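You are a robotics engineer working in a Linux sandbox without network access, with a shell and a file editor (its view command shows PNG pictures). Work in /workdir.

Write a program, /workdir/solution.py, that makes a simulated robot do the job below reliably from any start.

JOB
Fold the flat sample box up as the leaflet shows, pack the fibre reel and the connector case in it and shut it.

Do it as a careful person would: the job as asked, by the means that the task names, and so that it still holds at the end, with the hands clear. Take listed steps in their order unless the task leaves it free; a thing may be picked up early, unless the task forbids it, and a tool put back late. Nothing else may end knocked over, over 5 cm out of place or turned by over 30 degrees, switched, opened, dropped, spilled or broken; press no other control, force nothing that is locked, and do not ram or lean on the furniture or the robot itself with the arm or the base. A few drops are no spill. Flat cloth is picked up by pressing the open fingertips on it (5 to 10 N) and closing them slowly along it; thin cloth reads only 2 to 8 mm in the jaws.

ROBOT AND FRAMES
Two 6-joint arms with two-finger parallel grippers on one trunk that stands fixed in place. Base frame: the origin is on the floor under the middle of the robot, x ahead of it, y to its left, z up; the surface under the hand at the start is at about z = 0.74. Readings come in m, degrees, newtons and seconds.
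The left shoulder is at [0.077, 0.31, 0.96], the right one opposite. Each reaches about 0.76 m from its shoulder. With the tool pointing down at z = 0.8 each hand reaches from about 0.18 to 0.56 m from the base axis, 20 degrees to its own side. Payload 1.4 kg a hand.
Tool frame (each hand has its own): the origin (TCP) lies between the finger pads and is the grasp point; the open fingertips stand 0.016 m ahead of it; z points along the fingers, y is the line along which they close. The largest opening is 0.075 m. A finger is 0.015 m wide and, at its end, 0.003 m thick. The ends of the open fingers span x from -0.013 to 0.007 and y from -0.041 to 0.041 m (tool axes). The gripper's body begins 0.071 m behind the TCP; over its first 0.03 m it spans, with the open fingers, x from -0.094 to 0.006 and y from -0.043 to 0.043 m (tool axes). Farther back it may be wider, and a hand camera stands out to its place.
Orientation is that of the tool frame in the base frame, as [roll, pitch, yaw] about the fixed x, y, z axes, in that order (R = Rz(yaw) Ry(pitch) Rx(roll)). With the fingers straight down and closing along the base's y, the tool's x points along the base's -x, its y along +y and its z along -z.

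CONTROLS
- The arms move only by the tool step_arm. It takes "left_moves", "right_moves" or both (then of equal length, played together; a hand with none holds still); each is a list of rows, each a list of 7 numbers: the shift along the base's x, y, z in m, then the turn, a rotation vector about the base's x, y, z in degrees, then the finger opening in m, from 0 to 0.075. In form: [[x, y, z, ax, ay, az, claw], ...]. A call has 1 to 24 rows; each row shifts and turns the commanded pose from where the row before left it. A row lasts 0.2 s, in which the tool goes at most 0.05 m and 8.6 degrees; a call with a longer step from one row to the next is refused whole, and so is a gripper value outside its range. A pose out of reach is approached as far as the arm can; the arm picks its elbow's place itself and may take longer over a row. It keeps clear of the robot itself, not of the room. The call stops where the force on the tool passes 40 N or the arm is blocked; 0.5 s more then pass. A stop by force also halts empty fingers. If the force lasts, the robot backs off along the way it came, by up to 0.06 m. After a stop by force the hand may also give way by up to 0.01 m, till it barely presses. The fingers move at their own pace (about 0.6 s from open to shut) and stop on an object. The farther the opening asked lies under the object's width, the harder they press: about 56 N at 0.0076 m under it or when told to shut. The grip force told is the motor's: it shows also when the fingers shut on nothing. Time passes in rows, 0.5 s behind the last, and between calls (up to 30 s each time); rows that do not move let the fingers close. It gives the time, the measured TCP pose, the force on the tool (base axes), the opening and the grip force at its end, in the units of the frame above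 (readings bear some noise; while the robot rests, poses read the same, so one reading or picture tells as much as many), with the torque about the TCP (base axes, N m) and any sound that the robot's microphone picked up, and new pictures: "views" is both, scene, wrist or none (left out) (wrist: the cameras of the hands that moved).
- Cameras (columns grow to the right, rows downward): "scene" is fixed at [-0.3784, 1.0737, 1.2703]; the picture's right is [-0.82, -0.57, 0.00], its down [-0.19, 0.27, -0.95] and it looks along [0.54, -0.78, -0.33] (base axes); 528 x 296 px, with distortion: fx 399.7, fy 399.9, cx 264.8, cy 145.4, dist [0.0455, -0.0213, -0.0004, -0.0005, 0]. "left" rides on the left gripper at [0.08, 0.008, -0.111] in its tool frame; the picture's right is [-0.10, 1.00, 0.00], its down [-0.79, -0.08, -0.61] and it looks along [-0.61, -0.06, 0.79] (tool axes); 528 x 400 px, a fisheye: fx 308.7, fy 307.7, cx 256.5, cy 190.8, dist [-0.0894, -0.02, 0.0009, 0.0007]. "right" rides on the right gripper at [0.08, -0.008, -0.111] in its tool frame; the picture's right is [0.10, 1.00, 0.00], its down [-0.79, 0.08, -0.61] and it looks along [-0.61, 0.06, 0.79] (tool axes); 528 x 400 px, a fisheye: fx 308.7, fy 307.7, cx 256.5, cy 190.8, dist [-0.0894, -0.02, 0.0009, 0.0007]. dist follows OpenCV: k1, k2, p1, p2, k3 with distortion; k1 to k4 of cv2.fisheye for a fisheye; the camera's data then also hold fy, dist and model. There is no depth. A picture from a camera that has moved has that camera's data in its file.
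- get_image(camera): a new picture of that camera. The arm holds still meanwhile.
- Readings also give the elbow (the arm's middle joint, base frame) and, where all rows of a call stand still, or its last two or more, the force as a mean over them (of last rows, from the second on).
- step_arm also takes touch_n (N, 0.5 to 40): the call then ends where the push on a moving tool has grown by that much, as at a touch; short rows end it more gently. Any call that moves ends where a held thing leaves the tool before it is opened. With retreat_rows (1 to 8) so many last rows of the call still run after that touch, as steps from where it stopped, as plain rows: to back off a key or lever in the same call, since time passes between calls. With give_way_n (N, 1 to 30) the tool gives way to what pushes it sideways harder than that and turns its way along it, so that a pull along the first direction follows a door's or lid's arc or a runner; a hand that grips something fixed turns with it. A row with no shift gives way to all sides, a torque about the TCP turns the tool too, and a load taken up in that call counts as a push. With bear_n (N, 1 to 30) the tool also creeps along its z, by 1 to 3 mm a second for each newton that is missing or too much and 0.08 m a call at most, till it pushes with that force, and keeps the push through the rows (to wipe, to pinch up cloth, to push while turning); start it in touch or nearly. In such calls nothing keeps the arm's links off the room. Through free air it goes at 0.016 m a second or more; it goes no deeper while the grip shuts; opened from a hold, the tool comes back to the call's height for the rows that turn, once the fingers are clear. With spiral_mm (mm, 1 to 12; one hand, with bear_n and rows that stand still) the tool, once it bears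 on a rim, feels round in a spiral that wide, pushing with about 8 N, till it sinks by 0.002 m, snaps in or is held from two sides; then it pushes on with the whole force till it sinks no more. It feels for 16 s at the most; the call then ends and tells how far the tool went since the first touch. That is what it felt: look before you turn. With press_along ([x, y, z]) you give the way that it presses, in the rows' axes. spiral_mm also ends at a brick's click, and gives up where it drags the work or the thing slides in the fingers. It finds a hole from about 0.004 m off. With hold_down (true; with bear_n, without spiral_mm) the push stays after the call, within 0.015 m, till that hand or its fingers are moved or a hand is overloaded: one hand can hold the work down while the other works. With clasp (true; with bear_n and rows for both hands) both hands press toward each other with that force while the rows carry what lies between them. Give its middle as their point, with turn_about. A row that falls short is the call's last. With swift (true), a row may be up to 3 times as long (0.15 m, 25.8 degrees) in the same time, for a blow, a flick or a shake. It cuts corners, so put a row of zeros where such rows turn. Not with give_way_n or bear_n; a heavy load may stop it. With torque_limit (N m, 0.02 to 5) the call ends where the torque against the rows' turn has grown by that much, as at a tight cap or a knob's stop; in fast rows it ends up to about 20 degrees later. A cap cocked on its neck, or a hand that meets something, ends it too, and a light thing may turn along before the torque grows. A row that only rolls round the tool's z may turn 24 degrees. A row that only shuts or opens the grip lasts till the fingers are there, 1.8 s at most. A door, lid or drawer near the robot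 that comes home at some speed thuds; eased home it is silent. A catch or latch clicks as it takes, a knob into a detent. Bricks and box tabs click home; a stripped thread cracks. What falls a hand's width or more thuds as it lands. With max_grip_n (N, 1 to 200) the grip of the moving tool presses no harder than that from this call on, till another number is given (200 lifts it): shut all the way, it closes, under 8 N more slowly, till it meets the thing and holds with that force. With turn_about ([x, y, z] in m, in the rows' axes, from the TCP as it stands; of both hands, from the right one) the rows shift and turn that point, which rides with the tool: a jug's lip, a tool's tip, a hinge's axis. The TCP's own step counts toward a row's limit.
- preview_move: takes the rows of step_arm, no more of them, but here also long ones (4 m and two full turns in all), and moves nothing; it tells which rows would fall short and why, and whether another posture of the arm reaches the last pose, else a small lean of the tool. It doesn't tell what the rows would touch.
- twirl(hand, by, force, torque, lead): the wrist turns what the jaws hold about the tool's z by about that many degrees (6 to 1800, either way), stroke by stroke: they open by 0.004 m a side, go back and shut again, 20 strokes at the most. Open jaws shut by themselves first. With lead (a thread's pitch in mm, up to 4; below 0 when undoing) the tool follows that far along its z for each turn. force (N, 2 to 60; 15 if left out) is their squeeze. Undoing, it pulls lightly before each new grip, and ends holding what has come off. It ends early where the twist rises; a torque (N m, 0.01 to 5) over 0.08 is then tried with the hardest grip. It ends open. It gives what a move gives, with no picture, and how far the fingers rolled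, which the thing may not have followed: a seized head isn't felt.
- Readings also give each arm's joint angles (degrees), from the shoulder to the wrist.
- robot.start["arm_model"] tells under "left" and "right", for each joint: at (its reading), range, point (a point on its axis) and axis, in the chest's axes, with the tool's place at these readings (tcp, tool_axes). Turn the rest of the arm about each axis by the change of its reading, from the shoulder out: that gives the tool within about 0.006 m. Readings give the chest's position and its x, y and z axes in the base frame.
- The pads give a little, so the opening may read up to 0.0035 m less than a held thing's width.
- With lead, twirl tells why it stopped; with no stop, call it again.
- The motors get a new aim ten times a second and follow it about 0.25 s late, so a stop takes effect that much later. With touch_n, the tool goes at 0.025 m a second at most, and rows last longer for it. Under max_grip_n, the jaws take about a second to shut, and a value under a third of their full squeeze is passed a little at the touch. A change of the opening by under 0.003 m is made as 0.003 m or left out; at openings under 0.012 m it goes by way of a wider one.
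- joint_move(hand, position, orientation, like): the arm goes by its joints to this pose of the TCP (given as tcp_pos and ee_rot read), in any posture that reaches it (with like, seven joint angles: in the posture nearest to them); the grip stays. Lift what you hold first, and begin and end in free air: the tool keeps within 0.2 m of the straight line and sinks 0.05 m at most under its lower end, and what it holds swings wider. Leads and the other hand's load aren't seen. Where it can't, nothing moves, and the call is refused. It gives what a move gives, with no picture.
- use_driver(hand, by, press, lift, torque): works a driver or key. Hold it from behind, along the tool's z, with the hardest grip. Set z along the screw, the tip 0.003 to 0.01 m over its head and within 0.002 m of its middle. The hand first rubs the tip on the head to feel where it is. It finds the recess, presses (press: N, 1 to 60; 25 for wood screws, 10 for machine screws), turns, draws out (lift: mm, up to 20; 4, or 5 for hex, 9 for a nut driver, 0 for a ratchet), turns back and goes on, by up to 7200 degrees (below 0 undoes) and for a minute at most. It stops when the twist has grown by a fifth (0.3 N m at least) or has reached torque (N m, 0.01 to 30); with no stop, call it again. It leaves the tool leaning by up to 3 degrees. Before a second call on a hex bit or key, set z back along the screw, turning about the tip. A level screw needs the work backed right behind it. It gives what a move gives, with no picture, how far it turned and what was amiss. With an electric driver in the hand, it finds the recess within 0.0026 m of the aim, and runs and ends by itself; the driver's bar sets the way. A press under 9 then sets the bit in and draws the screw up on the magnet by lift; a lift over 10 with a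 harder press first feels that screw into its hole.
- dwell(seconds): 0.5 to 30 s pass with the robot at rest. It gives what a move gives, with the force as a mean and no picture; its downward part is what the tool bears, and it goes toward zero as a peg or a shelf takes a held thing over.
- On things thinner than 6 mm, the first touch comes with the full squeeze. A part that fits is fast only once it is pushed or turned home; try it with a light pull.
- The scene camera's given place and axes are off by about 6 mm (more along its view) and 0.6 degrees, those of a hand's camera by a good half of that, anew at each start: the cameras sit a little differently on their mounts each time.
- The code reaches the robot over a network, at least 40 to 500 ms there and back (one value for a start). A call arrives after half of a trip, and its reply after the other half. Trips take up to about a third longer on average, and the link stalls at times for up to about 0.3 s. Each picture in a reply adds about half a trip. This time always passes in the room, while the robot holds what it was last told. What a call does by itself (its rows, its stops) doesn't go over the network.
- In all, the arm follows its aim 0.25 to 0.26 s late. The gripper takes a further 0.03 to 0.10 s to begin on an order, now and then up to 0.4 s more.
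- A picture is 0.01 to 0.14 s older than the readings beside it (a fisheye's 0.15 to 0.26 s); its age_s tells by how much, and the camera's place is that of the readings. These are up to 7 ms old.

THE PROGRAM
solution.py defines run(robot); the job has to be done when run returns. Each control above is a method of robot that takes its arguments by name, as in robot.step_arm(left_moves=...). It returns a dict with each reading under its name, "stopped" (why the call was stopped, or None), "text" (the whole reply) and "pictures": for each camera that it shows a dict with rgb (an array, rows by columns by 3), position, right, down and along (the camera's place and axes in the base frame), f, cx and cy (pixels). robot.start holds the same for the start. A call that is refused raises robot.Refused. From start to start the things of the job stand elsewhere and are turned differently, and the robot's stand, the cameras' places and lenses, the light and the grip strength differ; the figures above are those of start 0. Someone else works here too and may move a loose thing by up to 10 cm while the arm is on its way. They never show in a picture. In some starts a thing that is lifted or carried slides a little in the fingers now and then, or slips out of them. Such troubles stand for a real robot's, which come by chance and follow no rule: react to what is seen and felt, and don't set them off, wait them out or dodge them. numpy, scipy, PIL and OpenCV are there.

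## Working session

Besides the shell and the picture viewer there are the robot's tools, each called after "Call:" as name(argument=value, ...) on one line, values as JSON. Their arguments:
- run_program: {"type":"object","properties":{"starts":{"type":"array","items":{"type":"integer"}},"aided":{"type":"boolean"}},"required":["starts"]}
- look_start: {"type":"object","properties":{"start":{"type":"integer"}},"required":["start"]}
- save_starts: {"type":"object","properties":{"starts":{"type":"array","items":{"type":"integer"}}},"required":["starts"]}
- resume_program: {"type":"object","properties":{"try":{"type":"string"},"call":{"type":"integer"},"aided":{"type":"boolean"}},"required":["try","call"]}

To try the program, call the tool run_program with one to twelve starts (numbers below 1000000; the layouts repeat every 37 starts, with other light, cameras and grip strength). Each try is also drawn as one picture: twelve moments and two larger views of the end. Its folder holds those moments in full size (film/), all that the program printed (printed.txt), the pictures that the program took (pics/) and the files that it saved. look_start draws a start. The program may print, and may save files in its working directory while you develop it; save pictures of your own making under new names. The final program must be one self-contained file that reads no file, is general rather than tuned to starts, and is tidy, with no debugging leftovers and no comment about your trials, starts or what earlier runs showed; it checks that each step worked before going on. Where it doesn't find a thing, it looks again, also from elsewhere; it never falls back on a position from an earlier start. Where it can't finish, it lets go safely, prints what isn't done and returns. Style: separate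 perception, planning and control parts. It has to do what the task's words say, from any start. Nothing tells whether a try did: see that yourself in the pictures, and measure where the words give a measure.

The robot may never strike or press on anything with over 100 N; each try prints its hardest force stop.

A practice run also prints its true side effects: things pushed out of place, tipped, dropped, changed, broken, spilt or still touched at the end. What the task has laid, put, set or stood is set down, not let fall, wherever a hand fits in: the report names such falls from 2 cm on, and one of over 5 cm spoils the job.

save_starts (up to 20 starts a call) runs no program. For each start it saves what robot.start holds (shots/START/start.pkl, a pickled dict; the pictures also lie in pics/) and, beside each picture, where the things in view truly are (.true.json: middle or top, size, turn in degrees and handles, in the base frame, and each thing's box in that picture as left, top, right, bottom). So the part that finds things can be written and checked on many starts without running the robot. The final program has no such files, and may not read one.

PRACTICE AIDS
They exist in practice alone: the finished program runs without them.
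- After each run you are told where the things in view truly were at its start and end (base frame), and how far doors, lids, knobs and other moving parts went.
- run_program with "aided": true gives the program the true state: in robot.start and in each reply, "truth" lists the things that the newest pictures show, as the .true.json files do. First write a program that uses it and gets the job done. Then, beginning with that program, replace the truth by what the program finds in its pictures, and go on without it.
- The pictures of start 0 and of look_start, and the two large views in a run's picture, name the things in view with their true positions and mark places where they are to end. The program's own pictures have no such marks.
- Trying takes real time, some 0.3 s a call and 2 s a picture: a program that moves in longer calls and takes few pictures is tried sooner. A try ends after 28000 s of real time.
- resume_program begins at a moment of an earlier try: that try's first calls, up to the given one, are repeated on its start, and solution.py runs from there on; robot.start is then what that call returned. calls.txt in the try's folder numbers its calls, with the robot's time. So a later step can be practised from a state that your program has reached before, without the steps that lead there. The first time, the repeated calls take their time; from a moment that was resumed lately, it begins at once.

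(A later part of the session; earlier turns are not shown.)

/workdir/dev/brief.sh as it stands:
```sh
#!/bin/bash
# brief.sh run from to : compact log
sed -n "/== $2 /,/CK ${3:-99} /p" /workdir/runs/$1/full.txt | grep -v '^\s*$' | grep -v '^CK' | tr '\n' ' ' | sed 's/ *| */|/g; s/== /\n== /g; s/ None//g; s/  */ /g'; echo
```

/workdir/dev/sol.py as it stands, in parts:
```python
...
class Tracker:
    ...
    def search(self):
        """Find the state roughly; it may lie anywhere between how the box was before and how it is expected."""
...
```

```bash
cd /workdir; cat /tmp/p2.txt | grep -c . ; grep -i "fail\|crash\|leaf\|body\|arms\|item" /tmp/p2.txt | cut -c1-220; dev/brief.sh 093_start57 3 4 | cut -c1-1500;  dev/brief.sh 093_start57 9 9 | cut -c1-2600
```

```text
31

== 3 raising a side position 11 Slide:['l']->[0.41 0.16],178|fit 89|[121] lid=22 [0.414 0.162] 178 err 2,0,0.2 plan ('side', 1) 14 Pinch:l(90,29,17)@[0.33 0.16] Hold:r@[0.45 0. ]z[0.1 0.2]|fit 83 83 1|[126] lid=15 [0.413 0.163] 178 err -0,0,-0.0 =0+0|=0+0|20=60+0|24=99+0|fit 81 47 4|fit 80 63 1|[143] lid=20+3 sR=50-3 wR=0+5 [0.423 0.16 ] 178 err 1,-0,0.3 position 20|plan ('side', 1) 17 Sweep:r(-90,22,18)@[0.34 0.13] Hold:l@[0.42 0.21]z[-0.1 -0.2]|61,57,-3,8=56+1|74,80,-2,9=77+1|97,98,-2,8=92+1|115,111,-2,8=107+1|128,132,-3,9=130+1|149,138,-4,8=136+1|155,142,-5,11=139+1|158,146,-5,15=142+1|158,148,-5,18=145+1|158,151,-5,21=147+1|fit 84 83 2|[164] lid=20+3 sR=84 feR=-11 beR=-11 [0.423 0.159] 179 err 2,1,-0.0 
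== 4 raising a side position 10 Carry:l->[0.37 0.05],-135|wall 112|fit 85|[177] lid=20 sR=85 feR=-11 beR=-11 [0.366 0.048] -135 err 5,-3,0.0 plan ('side', -1) 16 Pinch:l(-90,35,17)@[0.4 0.13] Hold:r@[ 0.53 -0.06]z[0.1 0.1]|fit 83 88 2|[183] lid=15 flap=1+3 beR=-11 [0.367 0.047] -135 err 2,-0,0.4 =85+1|=85+1|24=85+53|24=85+102|fit 81 91 5|fit 84 93 4|[199] lid=19+4 sR=84-4 feR=-11 beR=-11 sL=52 [0.371 0.045] -134 err 3,-1,0.5 position 18|plan ('side', -1) 15 Sweep:l(-90,10,0)@[0.43 0.11] Hold:r@[0.34 0.08]z[0.3 0.3]|66,66,-2,8=84+67|83,88,-2,8=84+87|105,107,-3,7=84+104|124,126,-2,7=84+124|143,137,-2,7=84+135|154,142,-3,8=84+137|158,146,-2,12=84+140|158,149,-2,15=84+142|158,152,-2,18=84+145|158,154,-2,20=84+147|fit 85 84 1|[220] lid=19+4 sR=84-3 feR=-11-3 beR=-11 sL=85+4 feL=-11 beL=-11 [0.372 0.045] -135 err 3,1,0.3 

== 9 rolling the front wall position 18|plan ('side', -1) 15 Carry:r->[ 0.33 -0.04],172|wall 279|fit 79 85 1|[365] lid=20 sR=85 feR=83 beR=96 sL=85+4 feL=80 beL=100-3 [ 0.328 -0.041] 173 err 1,-2,-0.1 position 13|plan front 10 Pinch:l(-90,45,0)@[0.36 0.08] Hold:r@[ 0.33 -0.06]z[0.1 0.4] Hold:r@[ 0.35 -0.21]z[-0.1 0.2]|fit 85 85 1|[371] lid=15 feR=83 beR=96 feL=80 beL=99 [ 0.327 -0.041] 173 err 2,1,0.1 =0+-0+0|=0+-0+0|27=10+15+19|24=60+18+26|fit 85 87 3|[389] fr=28+3 rim=6+5 in=12-11 lid=19+4 sR=84 feR=83 beR=96+3 sL=82+3 feL=81 beL=99 [ 0.328 -0.044] 172 err -1,-0,0.7 position 19|plan front 16 Roll:l(-90,14,0)@[0.35 0.03] Hold:r@[ 0.32 -0.09]z[-0.1 0.4]|68,70,-0,10=56+12+18|95,99,-0,8=82+12+18|123,133,1,10=92+18+24|157,158,2,7=92+37+27|182,178,1,6=92+51+33|185,182,-1,9=92+52+37|[12.9 0.5],316=87+67+79|[1. 2.8],85=90+65+115|[ 0. 21.9],119=91+64+116|[-0.7 21.6],133=91+63+117|[11.4 0.3],289=88+49+101|[0.6 2.8],85=91+58+121|[ 0.9 25.8],102=91+61+118|[ 0.2 26.9],119=91+64+116|=53+35+71|fit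 59 89 14|fit 67 81 11|[427] fr=53+19 rim=35-29 in=71+18 lid=20+3 sR=85 feR=83 beR=96+3 sL=85 feL=83-4 beL=99 [ 0.329 -0.041] 172 err 3,13,0.1 position 14 Carry:l->[0.44 0.02],180|wall 139|fit 76|[441] fr=50+13 rim=35-35 in=71+17 lid=21+3 sR=85+3 feR=83 beR=95+3 sL=85 feL=83-3 beL=99 [0.436 0.014] -180 err -2,-1,0.5 plan ('side', 1) 15 Carry:l->[0.43 0.01],-179|wall 24|fit 79 71 2|[453] fr=50+9 rim=35-35 in=71+17 lid=20+3 sR=85+4 feR=83 beR=95+3 feL=83-3 beL=99 [0.434 0.014] -179 err 0,-4,0.5 position 13|plan ('side', -1) 10 Carry:l->[0.43 0.01],-179|wall 24|fit 83 75 2|[466] fr=50+8 rim=35-35 in=71+17 lid=20 sR=85+3 feR=83 beR=95 sL=85 feL=83-4 beL=99 [0.437 0.011] -179 err 4,-5,0.2 position 8|plan front 5 Roll:l(-90,14,15)@[0.46 0.08] Hold:r@[ 0.44 -0.04]z[0.2 0.6]|90,104,1,10=50+35+71|128,153,12,10=50+35+71|177,166,5,7=48+38+79|185,168,3,10=48+40+80|185,172,3,14=48+41+81|185,174,4,18=48+43+82|185,174,4,21=48+43+82|185,175,4,21=48+43+82|[ 5.7 34.7],306=48+43+82|[ 5. 32.5],299=47+44+82|[ 4.1 32.1],296=47+44+82|[ 6.3 45.7],0=48+41+84|[-1. 7.8],0=42+35+71|[-0.9 8.1],0=42+31+65|[13.2 0.8],282=33+28+61|[7.2 4.4],0=40+28+61|[-0.9 8. ],0=42+26+58|[-0.7 7.7],0=42+26+58|=42+26+58|fit 50 40 9|fit 52 43 9|fit 49 41 10|[509] fr=42+79 rim=26+97 in=58+48 lid=20+3 sR=85+3 feR=83 beR=95 sL=85-5 feL=80-5 beL=99-21 [0.438 0.014] -179 err -1,21,0.2 position 14|plan ('side', -1) 11 Carry:l->[0.44 0.04],-179|wall 27|fit 78 83 2|[522] fr=34+59 rim=27+97 in=59+47 lid=20 sR=85 feR=83 beR=95 sL=85 feL=80 beL=99-4 [0.432 0.02 ] 180 err 2,-0,-0.1 position 18|plan front 15 Roll:l(-90,14,0)@[0.42 0.1 
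```

```bash
cd /workdir && dev/brief.sh 093_start68 9 9 | cut -c1-1300; dev/brief.sh 093_start62 9 9 | cut -c1-1300;  grep -n "^class Roll" -A62 src/62_ways.py
```

```text
== 9 rolling the front wall position 13 Carry:l->[0.44 0.02],-180|wall 211|fit 86|[366] lid=21 sR=80 feR=82 beR=92 sL=84 feL=82 beL=99 [0.438 0.018] -180 err -1,1,0.3 plan ('side', 1) 15 Carry:l->[0.44 0.02],-179|wall 72|fit 88 76 1|[380] lid=21 sR=85+3 feR=82 beR=92 sL=84 feL=82 beL=99 [0.437 0.018] -180 err -1,-2,0.1 position 12|plan ('side', -1) 9 Carry:l->[0.44 0.02],-179|wall 24|fit 78 74 2|[392] lid=21 sR=84 feR=82 beR=92+4 sL=84 feL=82 beL=99 [0.434 0.019] 180 err 4,-3,-0.7 position 21|plan front 18 Pinch:l(-90,45,0)@[0.45 0.14] Hold:r@[0.48 0.02]z[0.1 0.1] Hold:r@[ 0.48 -0.15]z[-0.1 0.2]|fit 83 81 1|[397] lid=16 sR=84 feR=82 beR=92+3 feL=82 beL=98 [0.434 0.018] 180 err 1,2,0.0 =0+-0+0|=0+-0+0|24=11+14+18|24=42+17+24|fit 70 80 4|fit 85 88 3|[416] fr=18+6 rim=6-3 in=10-10 lid=19 sR=84 feR=82 beR=92+3 sL=84 feL=82 beL=98 [0.438 0.014] 179 err 1,3,0.5 position 19|plan front 16 Roll:l(-90,14,15)@[0.42 0.09] Hold:r@[ 0.44 -0.03]z[0.3 0.3]|57,60,-3,10=46+12+17|92,93,-0,7=80+12+16|117,129,3,10=91+16+20|153,155,3,7=92+36+25|179,174,1,5=92+54+26|185,180,1,8=92+54+32|185,183,1,12=92+54+35|!! 430 stopped in row 9 (left hand): the force on the tool passed its limit at 40 N (the readings are from after the stop); the commanded pose is now the measured one [] [12.6 3. ],319=87+73+77|[3.

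== 9 rolling the front wall position 17|plan ('side', -1) 14 Carry:r->[ 0.39 -0.03],157|wall 119|fit 84 79 1|[390] lid=21 sR=84 feR=89 beR=94 sL=87+3 feL=79 beL=91 [ 0.388 -0.03 ] 158 err 1,-2,0.3 position 14|plan front 11 Pinch:l(-90,45,0)@[0.42 0.09] Hold:r@[ 0.38 -0.05]z[0.5 0.5] Hold:r@[ 0.37 -0.2 ]z[-0.1 0.2]|fit 89 92 1|[396] bk=-2-3 lid=15+3 sR=84 feR=89 beR=94 sL=86 feL=79 beL=91 [ 0.388 -0.031] 158 err -2,-1,0.5 =-0+0+0|=-0+0+0|24=11+15+18|24=62+20+23|fit 85 74 3|[414] fr=29+4 rim=8 in=11-11 lid=19+4 sR=84 feR=89 beR=94 sL=86 feL=79 beL=91 [ 0.401 -0.031] 158 err -3,0,-0.2 position 18|plan front 16 Roll:l(-90,14,0)@[0.41 0.05] Hold:r@[ 0.38 -0.08]z[0.5 0.5]|68,69,-0,10=59+14+16|95,102,-0,10=88+14+16|126,136,3,10=92+24+24|160,166,-0,7=92+44+27|185,178,1,4=92+53+30|185,186,-0,8=91+56+33|!! 427 stopped in row 9 (left hand): the held thing left the tool; the commanded pose is now the measured one [] [ 7.5 -2.4],279=88+51+100|[-2.4 1.4],88=91+57+122|[-1.6 14.9],119=91+59+120|[-1.6 11.8],130=91+60+119|!! 436 stopped in row 7 (left hand): the held thing left the tool; the commanded pose is now the measured one [] [11. -2.9],293=87+44+103|[5.3 1.6],92=91+57+122|[ 7.7 18.1],99=91+61+118|[ 9.8 17.4],99=91+61+118|=86+42+99|fit 48 59 10|fit 50 52 10|fit 52 46 10|[455] fr=51+26 rim=3
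295:class Roll(Stroke):
296-    """The inner finger of the open hand raises the front wall and rolls the inner wall over,
297-    while the outer finger backs the front wall. The angle is that of the inner wall."""
298-
299-    RIM, RADIUS, DEPTH, THICK, SEAT = 0.0068, 0.029, 0.012, 0.009, 17
300-
301-    def rotation(self, angle):
302-        return ry(-np.interp(angle, (200, 255), (self.tilt, 0))) @ stance(self.camera, self.lean)
303-
304-    def pushing(self, angle, share=1.0):
305-        wall = min(angle, 90)
306-        out, onward = self.axes(angle)
307-        rim = WALL * self.axes(wall)[0] + self.RIM * self.axes((wall + angle) / 2)[0]
308-        rotation = self.rotation(angle)
309-        across, up = ry(-np.interp(angle, (200, 255), (self.tilt, 0)))[::2, ::2].T
310-        if angle < 99 - self.tilt:
311-            tip = rim + (self.RADIUS + self.DEPTH) * out - self.DEPTH * self.axes(99 - self.tilt)[0]
312-        else:
313-            tip = rim + self.RADIUS * out
314-        pad = tip - CARD / 2 * onward - 0.003 * across * (across @ onward > 0)
315-        backing = pad[0] + CARD / 2 + np.interp(angle, (180, 215), (0.009, 0))
316-        width = 0.048 if angle < 180 else np.clip(backing / across[0], 0.0095, 0.048)
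317-        middle = pad - across * width / 2
318-        lever = np.interp(angle, (80, 110), (self.length, self.RADIUS + self.RIM))
319-        push = self.moment / lever * onward - np.interp(angle, (30, 70, 120), (3, 1.5, 0)) * out
320-        if angle > 150:
321-            push = np.array([max(push[0], 0) + 1, push[1]])
322-        pose = self.crease @ placed((middle[0], 0, middle[1]), rotation, self.MIDDLE)
323-        return Goal(pose, width, share * self.crease[:3, :3] @ (push[0], 0, push[1]))
324-
325-    def astride(self, height, width, force=(0, 0), tilt=0):
326-        """The fingers on both sides of the rolled wall, the outer one at its face."""
327-        middle = self.crease @ frame((width / 2 - CARD / 2, 0, 0.028), ry(tilt))
328-        pose = middle @ placed((0, 0, height - 0.028), self.rotation(270), self.MIDDLE)
329-        return Goal(pose, width if width > self.THICK else 0.0, self.crease[:3, :3] @ (force[0], 0, force[1]))
330-
331-    def seating(self, tilt):
332-        """Shut on the wall and leaning inward, the hand draws the inner wall down, and its tabs into their slots."""
333-        return self.astride(0.014, self.THICK, (0, -2), tilt)
334-
335-    def keys(self):
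336-        return [self.pushing(angle) for angle in (20, 90, 170)] + [self.astride(0.003, 0.029), self.seating(self.SEAT)]
337-
338-    @classmethod
339-    def options(cls, hand, crease, length, moment):
340-        for camera, lean in product((90, -90), (0, 15, -15)):
341-            yield cls(hand, crease, length, moment, camera, 14, lean, 0.0002 * abs(lean))
342-
343-
344-class Raise(Stroke):
345-    """The fingertips raise the back wall by the lid's hinge.
346-
347-    The angle is the back wall's. A lid that lies too low for the hand is first lifted by its edge."""
348-
349-    NEAR = 0.009
350-
351-    def __init__(self, *arguments, box):
352-        super().__init__(*arguments)
353-        self.box = box
354-        self.rest, self.roomy = box.angle("back") + box.angle("lid"), 116 - self.tilt
355-        self.low = self.rest < self.roomy - 12
356-        self.start = box.angle("back") + 0.18 * max(0, self.roomy - self.rest)
357-        edge = apply(inv(self.crease), box.on("lid", 0, FLAP_Y))
```

```bash
cd /workdir && cat > dev/rl.py <<'EOF'
"""first roll of each run: rl.py RUN.."""
import sys,re,glob
for f in sorted(g for r in sys.argv[1:] for g in glob.glob(f'/workdir/runs/{r}*/full.txt')):
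    t=re.sub(r' +',' ',open(f).read().replace('\n',' '));i=t.find('Roll:')
    if i<0: continue
    st={}
    for k,v in re.findall(r'\b(s[RL]|fe[RL])=(-?\d+)',t[:i]): st[k]=v
    u=t[i:];u=u[:u.find(' fit ')];u=re.sub(r'!! \d+ stopped in row \d+ \(\w+ hand\): the (\w+).*?\[\]',r'!\1',u);u=re.sub(r'~~ \d+ heard ','',u).replace('click, click','CC').replace(' | ','|')
    p=u.split('|');k=next(n for n,x in enumerate(p) if n and '[' in x)
    print(f[14:-9].replace('_start',' '),'/'.join(st[x] for x in('sR','sL','feR','feL')),p[0][5:17],p[k-1].split('=')[1],'|'.join(p[k:k+4]).replace('[ ','[').replace('  ',' '))
EOF
python3 dev/rl.py 092 093
```

```text
092 39 83/89/79/98 r(90,14,15)@ 91+63+26 [12.6 0. ],297=90+97+53|[4.2 3.5],127=90+70+104|CC ~~click 425 [1.8 20.8],133=91+81+100|=89+80+98 
092 40 86/91/84/91 l(-90,14,0)@ 91+67+24 !force [10.9 1.5],292=90+98+54|[1.7 1.4],91=90+71+109|CC ~~click 429 [-1.4 19.7],138=91+83+98|=89+83+96 
092 42 86/85/86/84 r(90,14,15)@ 91+65+26 [13.5 -0.3],304=89+97+52|[2.8 2.9],88=90+71+109|CC ~~click 378 [0.9 17.7],136=91+80+100|=89+80+99 
092 46 87/86/83/84 l(-90,14,0)@ 91+68+24 [11.5 1. ],274=89+97+57|[0.9 3. ],86=90+71+109|CC ~~click 415 [-1.4 18.1],142=91+80+100|=89+80+99 
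092 51 87/88/88/86 l(-90,14,15) 91+68+26 [11.9 1.1],299=89+97+52|[6.5 3.4],157=89+75+95|CC ~~click 398 [0.2 19.9],136=91+81+99|=89+81+98 
093 37 90/83/95/82 r(90,14,0)@[ 91+62+32 [11.8 -2.2],296=88+97+55|[2.4 2.2],89=90+72+109|CC ~~click 575 [-1.1 15.9],141=91+81+100|=89+80+99 
093 44 82/89/86/84 r(90,14,0)@[ 91+76+19 [15.7 -2.7],302=90+98+53|[9.1 1.1],169=90+74+96|CC ~~click 439 [0.5 5.8],158=91+81+100|=89+81+98 
093 47 86/84/94/101 l(-90,14,15) 91+63+29 [12.4 0. ],329=90+97+48|[-0.9 4. ],88=90+72+109|CC ~~click 434 [-2.9 20.3],137=91+80+101|=89+79+100 
093 49 90/84/87/80 l(-90,14,0)@ 91+64+24 [12.2 1.1],289=90+97+54|[0.6 2.8],91=90+71+109|CC ~~click 357 [-1.1 18.8],141=91+82+98|=89+82+97 
093 56 85/84/95/82 r(90,14,15)@ 91+63+28 [13.5 0.6],298=88+93+57|[3.8 2.8],90=90+72+108|CC ~~click 442 [0.8 16.7],143=91+80+100|=89+79+100 
093 57 84/82/83/81 l(-90,14,0)@ 92+52+37 [12.9 0.5],316=87+67+79|[1. 2.8],85=90+65+115|[0. 21.9],119=91+64+116|[-0.7 21.6],133=91+63+117
093 58 83/84/95/95 r(90,14,0)@[ 92+59+21 [15.7 -2.2],288=88+78+74|[4.6 0.4],86=90+71+109|[4.4 23.1],115=91+74+106|[4.5 24. ],120=91+75+105
093 62 84/86/89/79 l(-90,14,0)@ 91+56+33 !held [7.5 -2.4],279=88+51+100|[-2.4 1.4],88=91+57+122|[-1.6 14.9],119=91+59+120|[-1.6 11.8],130=91+60+119
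093 68 84/84/82/82 l(-90,14,15) 92+54+35 !force [12.6 3. ],319=87+73+77|[3.7 3.7],89=90+69+111|[1.4 15.1],134=91+70+110|[1.6 17.2],134=91+70+110
093 72 85/85/81/92 r(90,14,15)@ 91+62+28 [8.4 1.1],293=88+85+67|[-1.3 4.1],86=90+71+109|[-3. 27.2],129=91+79+102|CC ~~click 460 [-2.9 26.8],125=91+80+101
093 73 85/84/92/86 r(90,14,0)@[ 92+62+29 !force [10.7 1.6],298=90+97+55|[1.4 2.6],85=90+71+109|CC ~~click 416 [1.3 19.7],130=91+80+100|=89+79+100 
```

```bash
cd /workdir && cat > dev/sw.py <<'EOF'
"""side sweeps: sw.py RUN.."""
import sys,re,glob
for f in sorted(g for r in sys.argv[1:] for g in glob.glob(f'/workdir/runs/{r}*/full.txt')):
    t=re.sub(r' +',' ',open(f).read().replace('\n',' '));o=[]
    for m in re.finditer(r"plan \('side', (-?1)\) -?\d+ Sweep:(\w\([^)]*\))@\[ ?([\d.]+)[^|]*\|(.*?) fit .*?\] (.*?)\[",t):
        s=0 if m[1]=='1' else 1;R=[r for r in m[4].split('|') if '=' in r and r.count(',')==3][-3:]
        k='sR' if s==0 else 'sL';e=re.search(k+r'=(\S+)',m[5])
        o.append(f"{m[2]}{m[3][1:]} "+' '.join(f"{r.split(',')[3].split('=')[0]}:{r.split('=')[1].strip().split('+')[s]}" for r in R)+f"({R[-1].split(',')[1]})>{e and e[1]}")
    print(f[14:-9].replace('_start',' '),' | '.join(o))
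EOF
python3 dev/sw.py 092 093
```

```text
092 37 r(90,22,18).36 10:95 13:109 10:83(159)>57+3 | r(-90,22,-18).4 17:147 20:148 21:150(163)>87
092 39 r(90,22,18).36 17:145 20:147 21:148(155)>85 | r(90,22,0).37 15:149 18:153 21:158(160)>88+3
092 40 l(-90,22,0).32 17:148 21:153 21:159(159)>90-90 | l(-90,22,0).32 21:160 21:160 21:160(160)>96+3 | l(-90,22,0).41 12:148 16:155 18:158(158)>90
092 42 r(-90,33,0).43 18:147 20:149 21:153(158)>88 | r(90,33,0).42 15:143 19:146 21:148(152)>86
092 46 l(-90,22,0).44 7:80 10:84 7:60(125)>45 | r(-90,22,18).39 18:150 21:160 21:160(160)>91 | l(-90,22,18).4 18:145 21:148 21:152(158)>86
092 51 r(-90,22,18).39 16:145 19:147 21:148(155)>87 | l(-90,22,0).45 17:144 20:147 21:149(153)>88
093 37 r(90,22,18).4 16:142 19:144 21:144(155)>83 | r(90,22,0).4 17:147 20:149 21:155(162)>90 | l(90,33,18).35 15:143 19:145 21:146(155)>85+4
093 44 r(90,22,18).36 19:137 17:144 18:150(160)>82+3 | r(-90,22,18).35 16:148 19:151 21:157(160)>89+3
093 47 r(-90,22,18).37 16:146 19:148 21:150(151)>86 | l(-90,22,0).45 15:142 18:144 20:145(154)>83
093 49 l(-90,22,0).37 15:148 18:154 21:158(159)>90 | l(-90,33,18).4 16:142 19:144 21:146(152)>85
093 56 r(-90,33,0).39 14:146 17:148 21:150(152)>86+3 | r(90,22,0).45 15:144 18:146 21:148(152)>85+3
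093 57 r(-90,22,18).34 15:142 18:145 21:147(151)>84 | l(-90,10,0).43 15:142 18:145 20:147(154)>85+4
093 58 r(-90,33,0).46 12:143 16:144 18:147(156)>84+3 | r(90,22,18).41 10:142 13:144 15:145(156)>83+3
093 62 l(90,22,18).35 16:145 19:146 21:147(155)>84 | l(90,22,0).4 16:143 19:145 21:147(155)>86
093 66 r(-90,22,18).33 15:142 18:144 21:146(153)>85-4 | r(-90,22,18).34 16:134 19:135 21:135(152)>85 | l(-90,22,0).45 8:34 6:34(130)>34 | l(-90,22,18).49 6:30 3:30 3:30(182)>30 | l(-90,22,18).51 7:20 4:20 3:20(175)>20+4 | l(-90,10,0).48 8:88 10:86 12:88(161)>43 | l(90,10,0).45 4:34 3:34 5:34(181)>34+6 | l(90,22,-18).42 3:37 4:37 7:49(186)>None
093 68 r(-90,22,18).34 14:142 17:145 21:146(152)>84+3 | l(-90,33,18).37 16:144 19:145 21:146(154)>84
093 72 l(90,22,18).36 15:144 18:147 21:148(152)>85+3 | r(90,22,18).4 15:143 19:145 21:147(153)>85
093 73 r(-90,33,0).36 15:144 18:145 21:147(156)>83 | r(90,33,0).45 16:143 19:145 21:147(152)>85
```

```bash
cd /workdir; ls; wc -l src/*.py
```

```text
build.py
dev
final
final.py
old
pics
runs
shots
solution.py
src
start0
summ.py
   117 src/00_head.py
   114 src/10_arm.py
    51 src/15_hull.py
   159 src/20_box.py
   315 src/30_see.py
   253 src/35_track.py
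    38 src/40_cal.py
   238 src/50_ctl.py
   259 src/60_plan.py
   494 src/62_ways.py
   334 src/64_steps.py
   441 src/70_act.py
   141 src/75_look.py
   278 src/80_job.py
  3232 total
```

```bash
cd /workdir; cat src/80_job.py
```

```text
# ---------------------------------------------------------------------------
# The job
# ---------------------------------------------------------------------------

class Job:
    def __init__(self, robot):
        self.rig = Rig(robot)
        self.planner = Planner(self.rig, None, Box(on_table(0, 0, 0)))
        self.tactics = Tactics(self.planner)
        self.worker = Worker(self.rig, self.planner)
        self.lookout = Lookout(self.worker)

    @property
    def box(self):
        return self.planner.box

    @staticmethod
    def insist(condition, trouble):
        if not condition:
            raise Trouble(trouble)

    def position(self, steps, focus):
        """Move the box until it lies well for some steps."""
        for _ in range(4):
            worth, move = self.tactics.place_for(self.box, steps, focus)
            self.worker.note("position", 1000 * worth, move)
            if move is None:
                return
            if isinstance(move, Carry):
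                self.lookout.observe(pose=self.worker.carry(move))
            else:
                self.worker.drag(*move.drags, poses=move.poses)
                self.lookout.observe(pose=move.poses[-1])
            if self.tactics.worth(self.box, steps, worth - 0.004) > worth - 0.004 > -0.03:
                return

    def planned(self, method, name):
        plan = method(self.box, name, self.worker.hold)
        self.worker.note("plan", name, 1000 * plan.worth, plan.stroke, plan.hold, plan.rock)
        if plan.worth < -0.03:
            raise Trouble(f"the hands cannot get at the {kind(name)}")
        return plan

    def ready(self, method, name):
        """Plan a stroke and put the holding hand in place."""
        plan = self.planned(method, name)
        self.worker.press(plan.hold)
        self.planner.tried.append(plan.stroke)
        return plan.stroke

    def lid_ajar(self, least):
        """Bend the lid's crease a little, so that the blank rocks and its edges can be got under."""
        for _ in range(5):
            if self.box.angle("lid") >= least:
                return
            if self.box.angle("lid") < 3.5:
                self.position([(self.tactics.prise, "lid"), (self.tactics.lift, "lid")], (0, 0.2))
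                self.lookout.observe({"lid": springs_back(self.worker.prise(self.ready(self.tactics.prise, "lid")))})
            else:
                self.position([(self.tactics.lift, "lid")], (0, 0.2))
                self.worker.lift(self.ready(self.tactics.lift, "lid"))
                self.lookout.observe({"lid": 26})
        raise Trouble("the lid cannot be lifted")

    def ajar(self, name, least, focus):
        """Bend a flat panel so far that it stays off the table."""
        for _ in range(4):
            if self.box.angle(name) >= least:
                return
            self.lid_ajar(15)
            self.position([(self.tactics.pinch, name)], focus)
            plan, lid = self.planned(self.tactics.pinch, name), self.box.angle("lid")
            self.worker.let_go()
            if plan.rock:
                level = self.box
                self.worker.press(plan.rock)
                self.lookout.observe({each: level.sagged().angle(each) for each in ("lid", "back")}, name, rocked=True)
                plan.stroke.rocking = self.box.rocked().pose @ inv(level.pose)
            self.worker.pinch(plan.stroke, plan.hold)
            self.planner.tried.append(plan.stroke)
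            self.lookout.observe({name: 35 if name == "front" else 48, "lid": lid})
        self.insist(self.box.angle(name) >= least, f"the {kind(name)} cannot be lifted")

    def fold_over(self, name, focus, low, high, end, seconds=0):
        """Crease a panel until it comes to rest between two angles."""
        for _ in range(3):
            if self.box.angle(name) >= low:
                return
            self.position([(self.tactics.sweep, name)], focus)
            self.worker.sweep(self.ready(self.tactics.sweep, name), self.box.angle(name), end, seconds)
            self.lookout.observe({name: (low + high) / 2})
            end = min(174, end + np.clip(((low + high) / 2 - self.box.angle(name)) / 0.85, 0, 10))
        self.insist(self.box.angle(name) > low - 10, f"the {kind(name)} springs back")

    def fold_side(self):
        """Fold up a side that is not yet up; of two, the one that is easier to get at."""
        sides = [side for side in SIDES if self.box.angle(side) < 70]
        if sides:
            name = max(sides, key=lambda side: 1 if len(sides) == 1 or self.box.angle(side) > 12 else self.tactics.place_for(
                self.box, [(self.tactics.pinch, side)], (side[1] * 0.06, 0), 0)[0])
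            self.ajar(name, 12, (name[1] * 0.06, 0))
            self.fold_over(name, (name[1] * 0.06, 0), 82, 96, 158)

    def fold_tuck(self, name, *details):
        """Crease a wing or the flap of the lid."""
        focus = (0, 0.24) if name == "flap" else (name[1] * 0.06, 0.2)
        self.ajar(name, 30, focus)
        self.fold_over(name, focus, *details)

    def square(self, name, slack):
        """Set a side upright again that leans."""
        if abs(self.box.angle(name) - 90) > slack:
            self.position([(self.tactics.square, name)], (name[1] * 0.06, 0))
            self.worker.carry(self.planned(self.tactics.square, name).stroke)
            self.lookout.observe({name: (self.box.angle(name) + 180) / 3})

    def tuck_ear(self, name, slack=0):
        """Turn an ear in. The back wall only gets past ears that have come all the way round."""
        low, high, end, seconds = (79, 93, 161, 0) if name in FRONT_EARS else (88, 100, 171, 1)
        for _ in range(3):
            if self.box.angle(name) >= low - slack:
                return
            self.position([(self.tactics.tuck, name)], (name[1] * 0.06, -0.07 if name in FRONT_EARS else 0.07))
            self.square(("side", name[1]), 18)
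            self.worker.tuck(self.ready(self.tactics.tuck, name), self.box.angle(name), end, seconds)
            self.lookout.observe({name: (low + high) / 2})
            end, seconds = min(174, end + 8), seconds + 2
        self.insist(self.box.angle(name) > low - 10, f"a {kind(name)} does not stay in")

    def roll_front(self):
        """Raise the front wall and roll the inner wall over, till its tabs are in their slots."""
        rolled = {"inner": 100, "rim": 80, "front": 89}
        for _ in range(3):
            for ear in FRONT_EARS:
                self.tuck_ear(ear, 10)
            for side in SIDES:
                self.square(side, 6)
            self.ajar("front", 15, (0, -0.06))
            self.position([(self.tactics.roll, "front")], (0, -0.06))
            clicks = self.worker.roll(self.ready(self.tactics.roll, "front"), self.box)
            self.lookout.observe(rolled)
            if clicks > 1 or clicks and self.box.rolled():
                self.planner.box = self.box.folded(rolled)
                return
        self.insist(self.box.rolled(), "the tabs of the front wall do not catch")

    def raise_back(self):
        """Crease the back wall so that it stays half up, with the lid above it."""
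        for _ in range(3):
            for ear in BACK_EARS:
                self.tuck_ear(ear, 4)
            self.position([(self.tactics.raise_back, "back"), (self.tactics.shut, "back")], (0, 0.06))
            stroke = self.ready(self.tactics.raise_back, "back")
            reached = self.worker.raise_back(stroke)
            self.worker.release_back(stroke)
            self.lookout.observe({"back": 38, "lid": 32} if reached > 80 else {"back": 20, "lid": 50})
            if reached > 80 and self.box.angle("back") > 20:
                return
            for ear in BACK_EARS:
                self.lookout.observe({ear: 80})
        self.insist(self.box.angle("back") > 20, "the back wall does not stay up")

    def shut(self):
        """Shut the lid, with the wings and the flap inside, and see that it stays down."""
        for _ in range(4):
            self.position([(self.tactics.shut, "back")], (0, 0.03))
            plan = self.planned(self.tactics.shut, "back")
            self.worker.let_go()
            self.worker.shut(plan.stroke, plan.horn, plan.hold, self.box.angle("flap"))
            self.rig.robot.dwell(seconds=5)
            self.lookout.observe({"lid": 92, "back": 88, "flap": 87})
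            if self.box.angle("back") + self.box.angle("lid") > 172:
                return
        raise Trouble("the lid does not stay down")

    def transfer(self, item, arrived, targets, remedy):
        """Bring an item to one of the places that a function gives. It is looked at from just above before and after."""
        worker, remedied = self.worker, False
        worker.let_go()
        for _ in range(8):
            if arrived(item):
                return
            plan = self.tactics.transfer(self.box, item, targets(item))
            move, expected = plan.stroke, item.pose
            if plan.worth < (-0.05 if remedied else -0.005) or move is None:
                remedied = True
                remedy(item)
                continue
            self.worker.note("transfer", item.name, 1000 * plan.worth, move.hand, 1000 * move.target[:2, 3], 1000 * max(pose[2, 3] - TABLE_Z for pose in move.way))
            worker.retire(other(move.hand))
            worker.go(move.hand, move.goal(item.pose, OPEN, 0.055))
            if self.lookout.check(item, move.hand) and norm(to_vector(inv(expected) @ item.pose) * (1, 1, 1, 0.1, 0.1, 0.1)) < 0.02:
                self.worker.note("moved", 1000 * (item.pose - expected)[:2, 3])
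                worker.transfer(move)
                self.lookout.check(item, move.hand)
                self.worker.note("landed", 1000 * (item.pose - move.target)[:2, 3])
        self.insist(arrived(item), f"the {item.name} cannot be carried")

    def draw_near(self, item):
        """Slide an item that cannot be taken toward the robot."""
        drag = self.tactics.draw_near(item)
        if drag is None:
            raise Trouble(f"the {item.name} is out of reach")
        self.worker.drag(drag)
        item.pose = frame(drag.path[-1] - drag.path[0]) @ item.pose
        self.lookout.locate(item)

    def put_aside(self):
        """Find the items and clear the middle of the table of them."""
        planner, pictures = self.planner, self.lookout.pictures
        plain, first = plan_view(pictures, "plain", (0.4, -0.42), 0.25, 0.005, TABLE_Z)
        plain = cv2.blur(plain, (25, 25))
        for name in Item.SIZES:
            item = Item(name, on_table(0.45, -0.2, 0))
            self.lookout.locate(item, pictures * (name not in planner.items))
            planner.items[name] = item

        def places(item):
            nearest = max(0.28, planner.room.edge[0, 3] + 0.055)
            spots = [np.array([nearest + x, y, TABLE_Z]) for x in np.arange(0, 0.22, 0.035) for y in (-0.405, -0.435, -0.465, -0.5)]
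            spots = [spot for spot in spots if all(norm(each.pose[:3, 3] - spot) > 0.09 for each in planner.items.values() if each is not item)]
            liked = nearest + 0.105 * (item.name == "case")
            costs = [0.05 * (1 - plain[tuple(((spot[:2] - first) / 0.005).astype(int))]) + 0.05 * abs(spot[1] + 0.435)
                     + 0.05 * abs(spot[0] - liked) for spot in spots]
            turns = (0, 1, 2, 3) if item.name == "case" else np.arange(0, 4, 0.5)
            return [(on_table(*spots[i][:2], np.pi / 2 * quarters), costs[i] - min(costs)) for i in np.argsort(costs)[:5] for quarters in turns]

        for item in sorted(planner.items.values(), key=lambda item: norm(item.pose[:2, 3] - (0.3, -0.4))):
            self.transfer(item, lambda item: item.pose[1, 3] < -0.385, places, self.draw_near)

    def pack(self):
        """Lay the case along one wall of the box and the reel beside it."""
        planner = self.planner
        for name in sorted(planner.items):
            self.transfer(planner.items[name], lambda item: item.lies_in(self.box), lambda item: self.tactics.places_in(self.box, item),
                          lambda item: self.position([(self.tactics.pack, each) for each in planner.items], (0, 0)))
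            planner.packed[name] = Item(name, inv(self.box.pose) @ planner.items.pop(name).pose)
            self.lookout.observe(name="floor")

    def steps(self):
        """The steps of the job, each with its title."""
        steps = [("looking round", self.lookout.survey), ("clearing the table", self.put_aside),
                 ("loosening the lid", partial(self.lid_ajar, 22))]
        steps += [("raising a side", self.fold_side)] * 2
        steps += [(f"tucking in a {kind(ear)}", partial(self.tuck_ear, ear)) for ear in FRONT_EARS + BACK_EARS]
        steps += [("rolling the front wall", self.roll_front)]
        steps += [("creasing a wing", partial(self.fold_tuck, wing, 87, 105, 172, 2)) for wing in WINGS]
        steps += [("creasing the flap", partial(self.fold_tuck, "flap", 55, 75, 128))]
        return steps + [("raising the back wall", self.raise_back), ("packing", self.pack), ("shutting the lid", self.shut)]

    def attempt(self, title, step):
        """Do a step; after trouble, let go, look again and start it over. Tells whether it is done."""
        self.planner.tried.clear()
        for again in range(3):
            try:
                if again:
                    self.worker.withdraw()
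                    if step != self.lookout.survey:
                        self.lookout.observe()
                step()
                return True
            except (Trouble, self.rig.robot.Refused) as trouble:
                print(f"Trouble in {title}: {trouble}.")
        return False

    def run(self):
        steps = self.steps()
        try:
            while steps and self.attempt(*steps[0]):
                steps.pop(0)
        finally:
            with suppress(Trouble):
                self.worker.withdraw()
            print("Not done: " + ", ".join(title for title, _ in steps) + "." if steps else "The box is folded, packed and shut.")


def run(robot):
    Job(robot).run()
```

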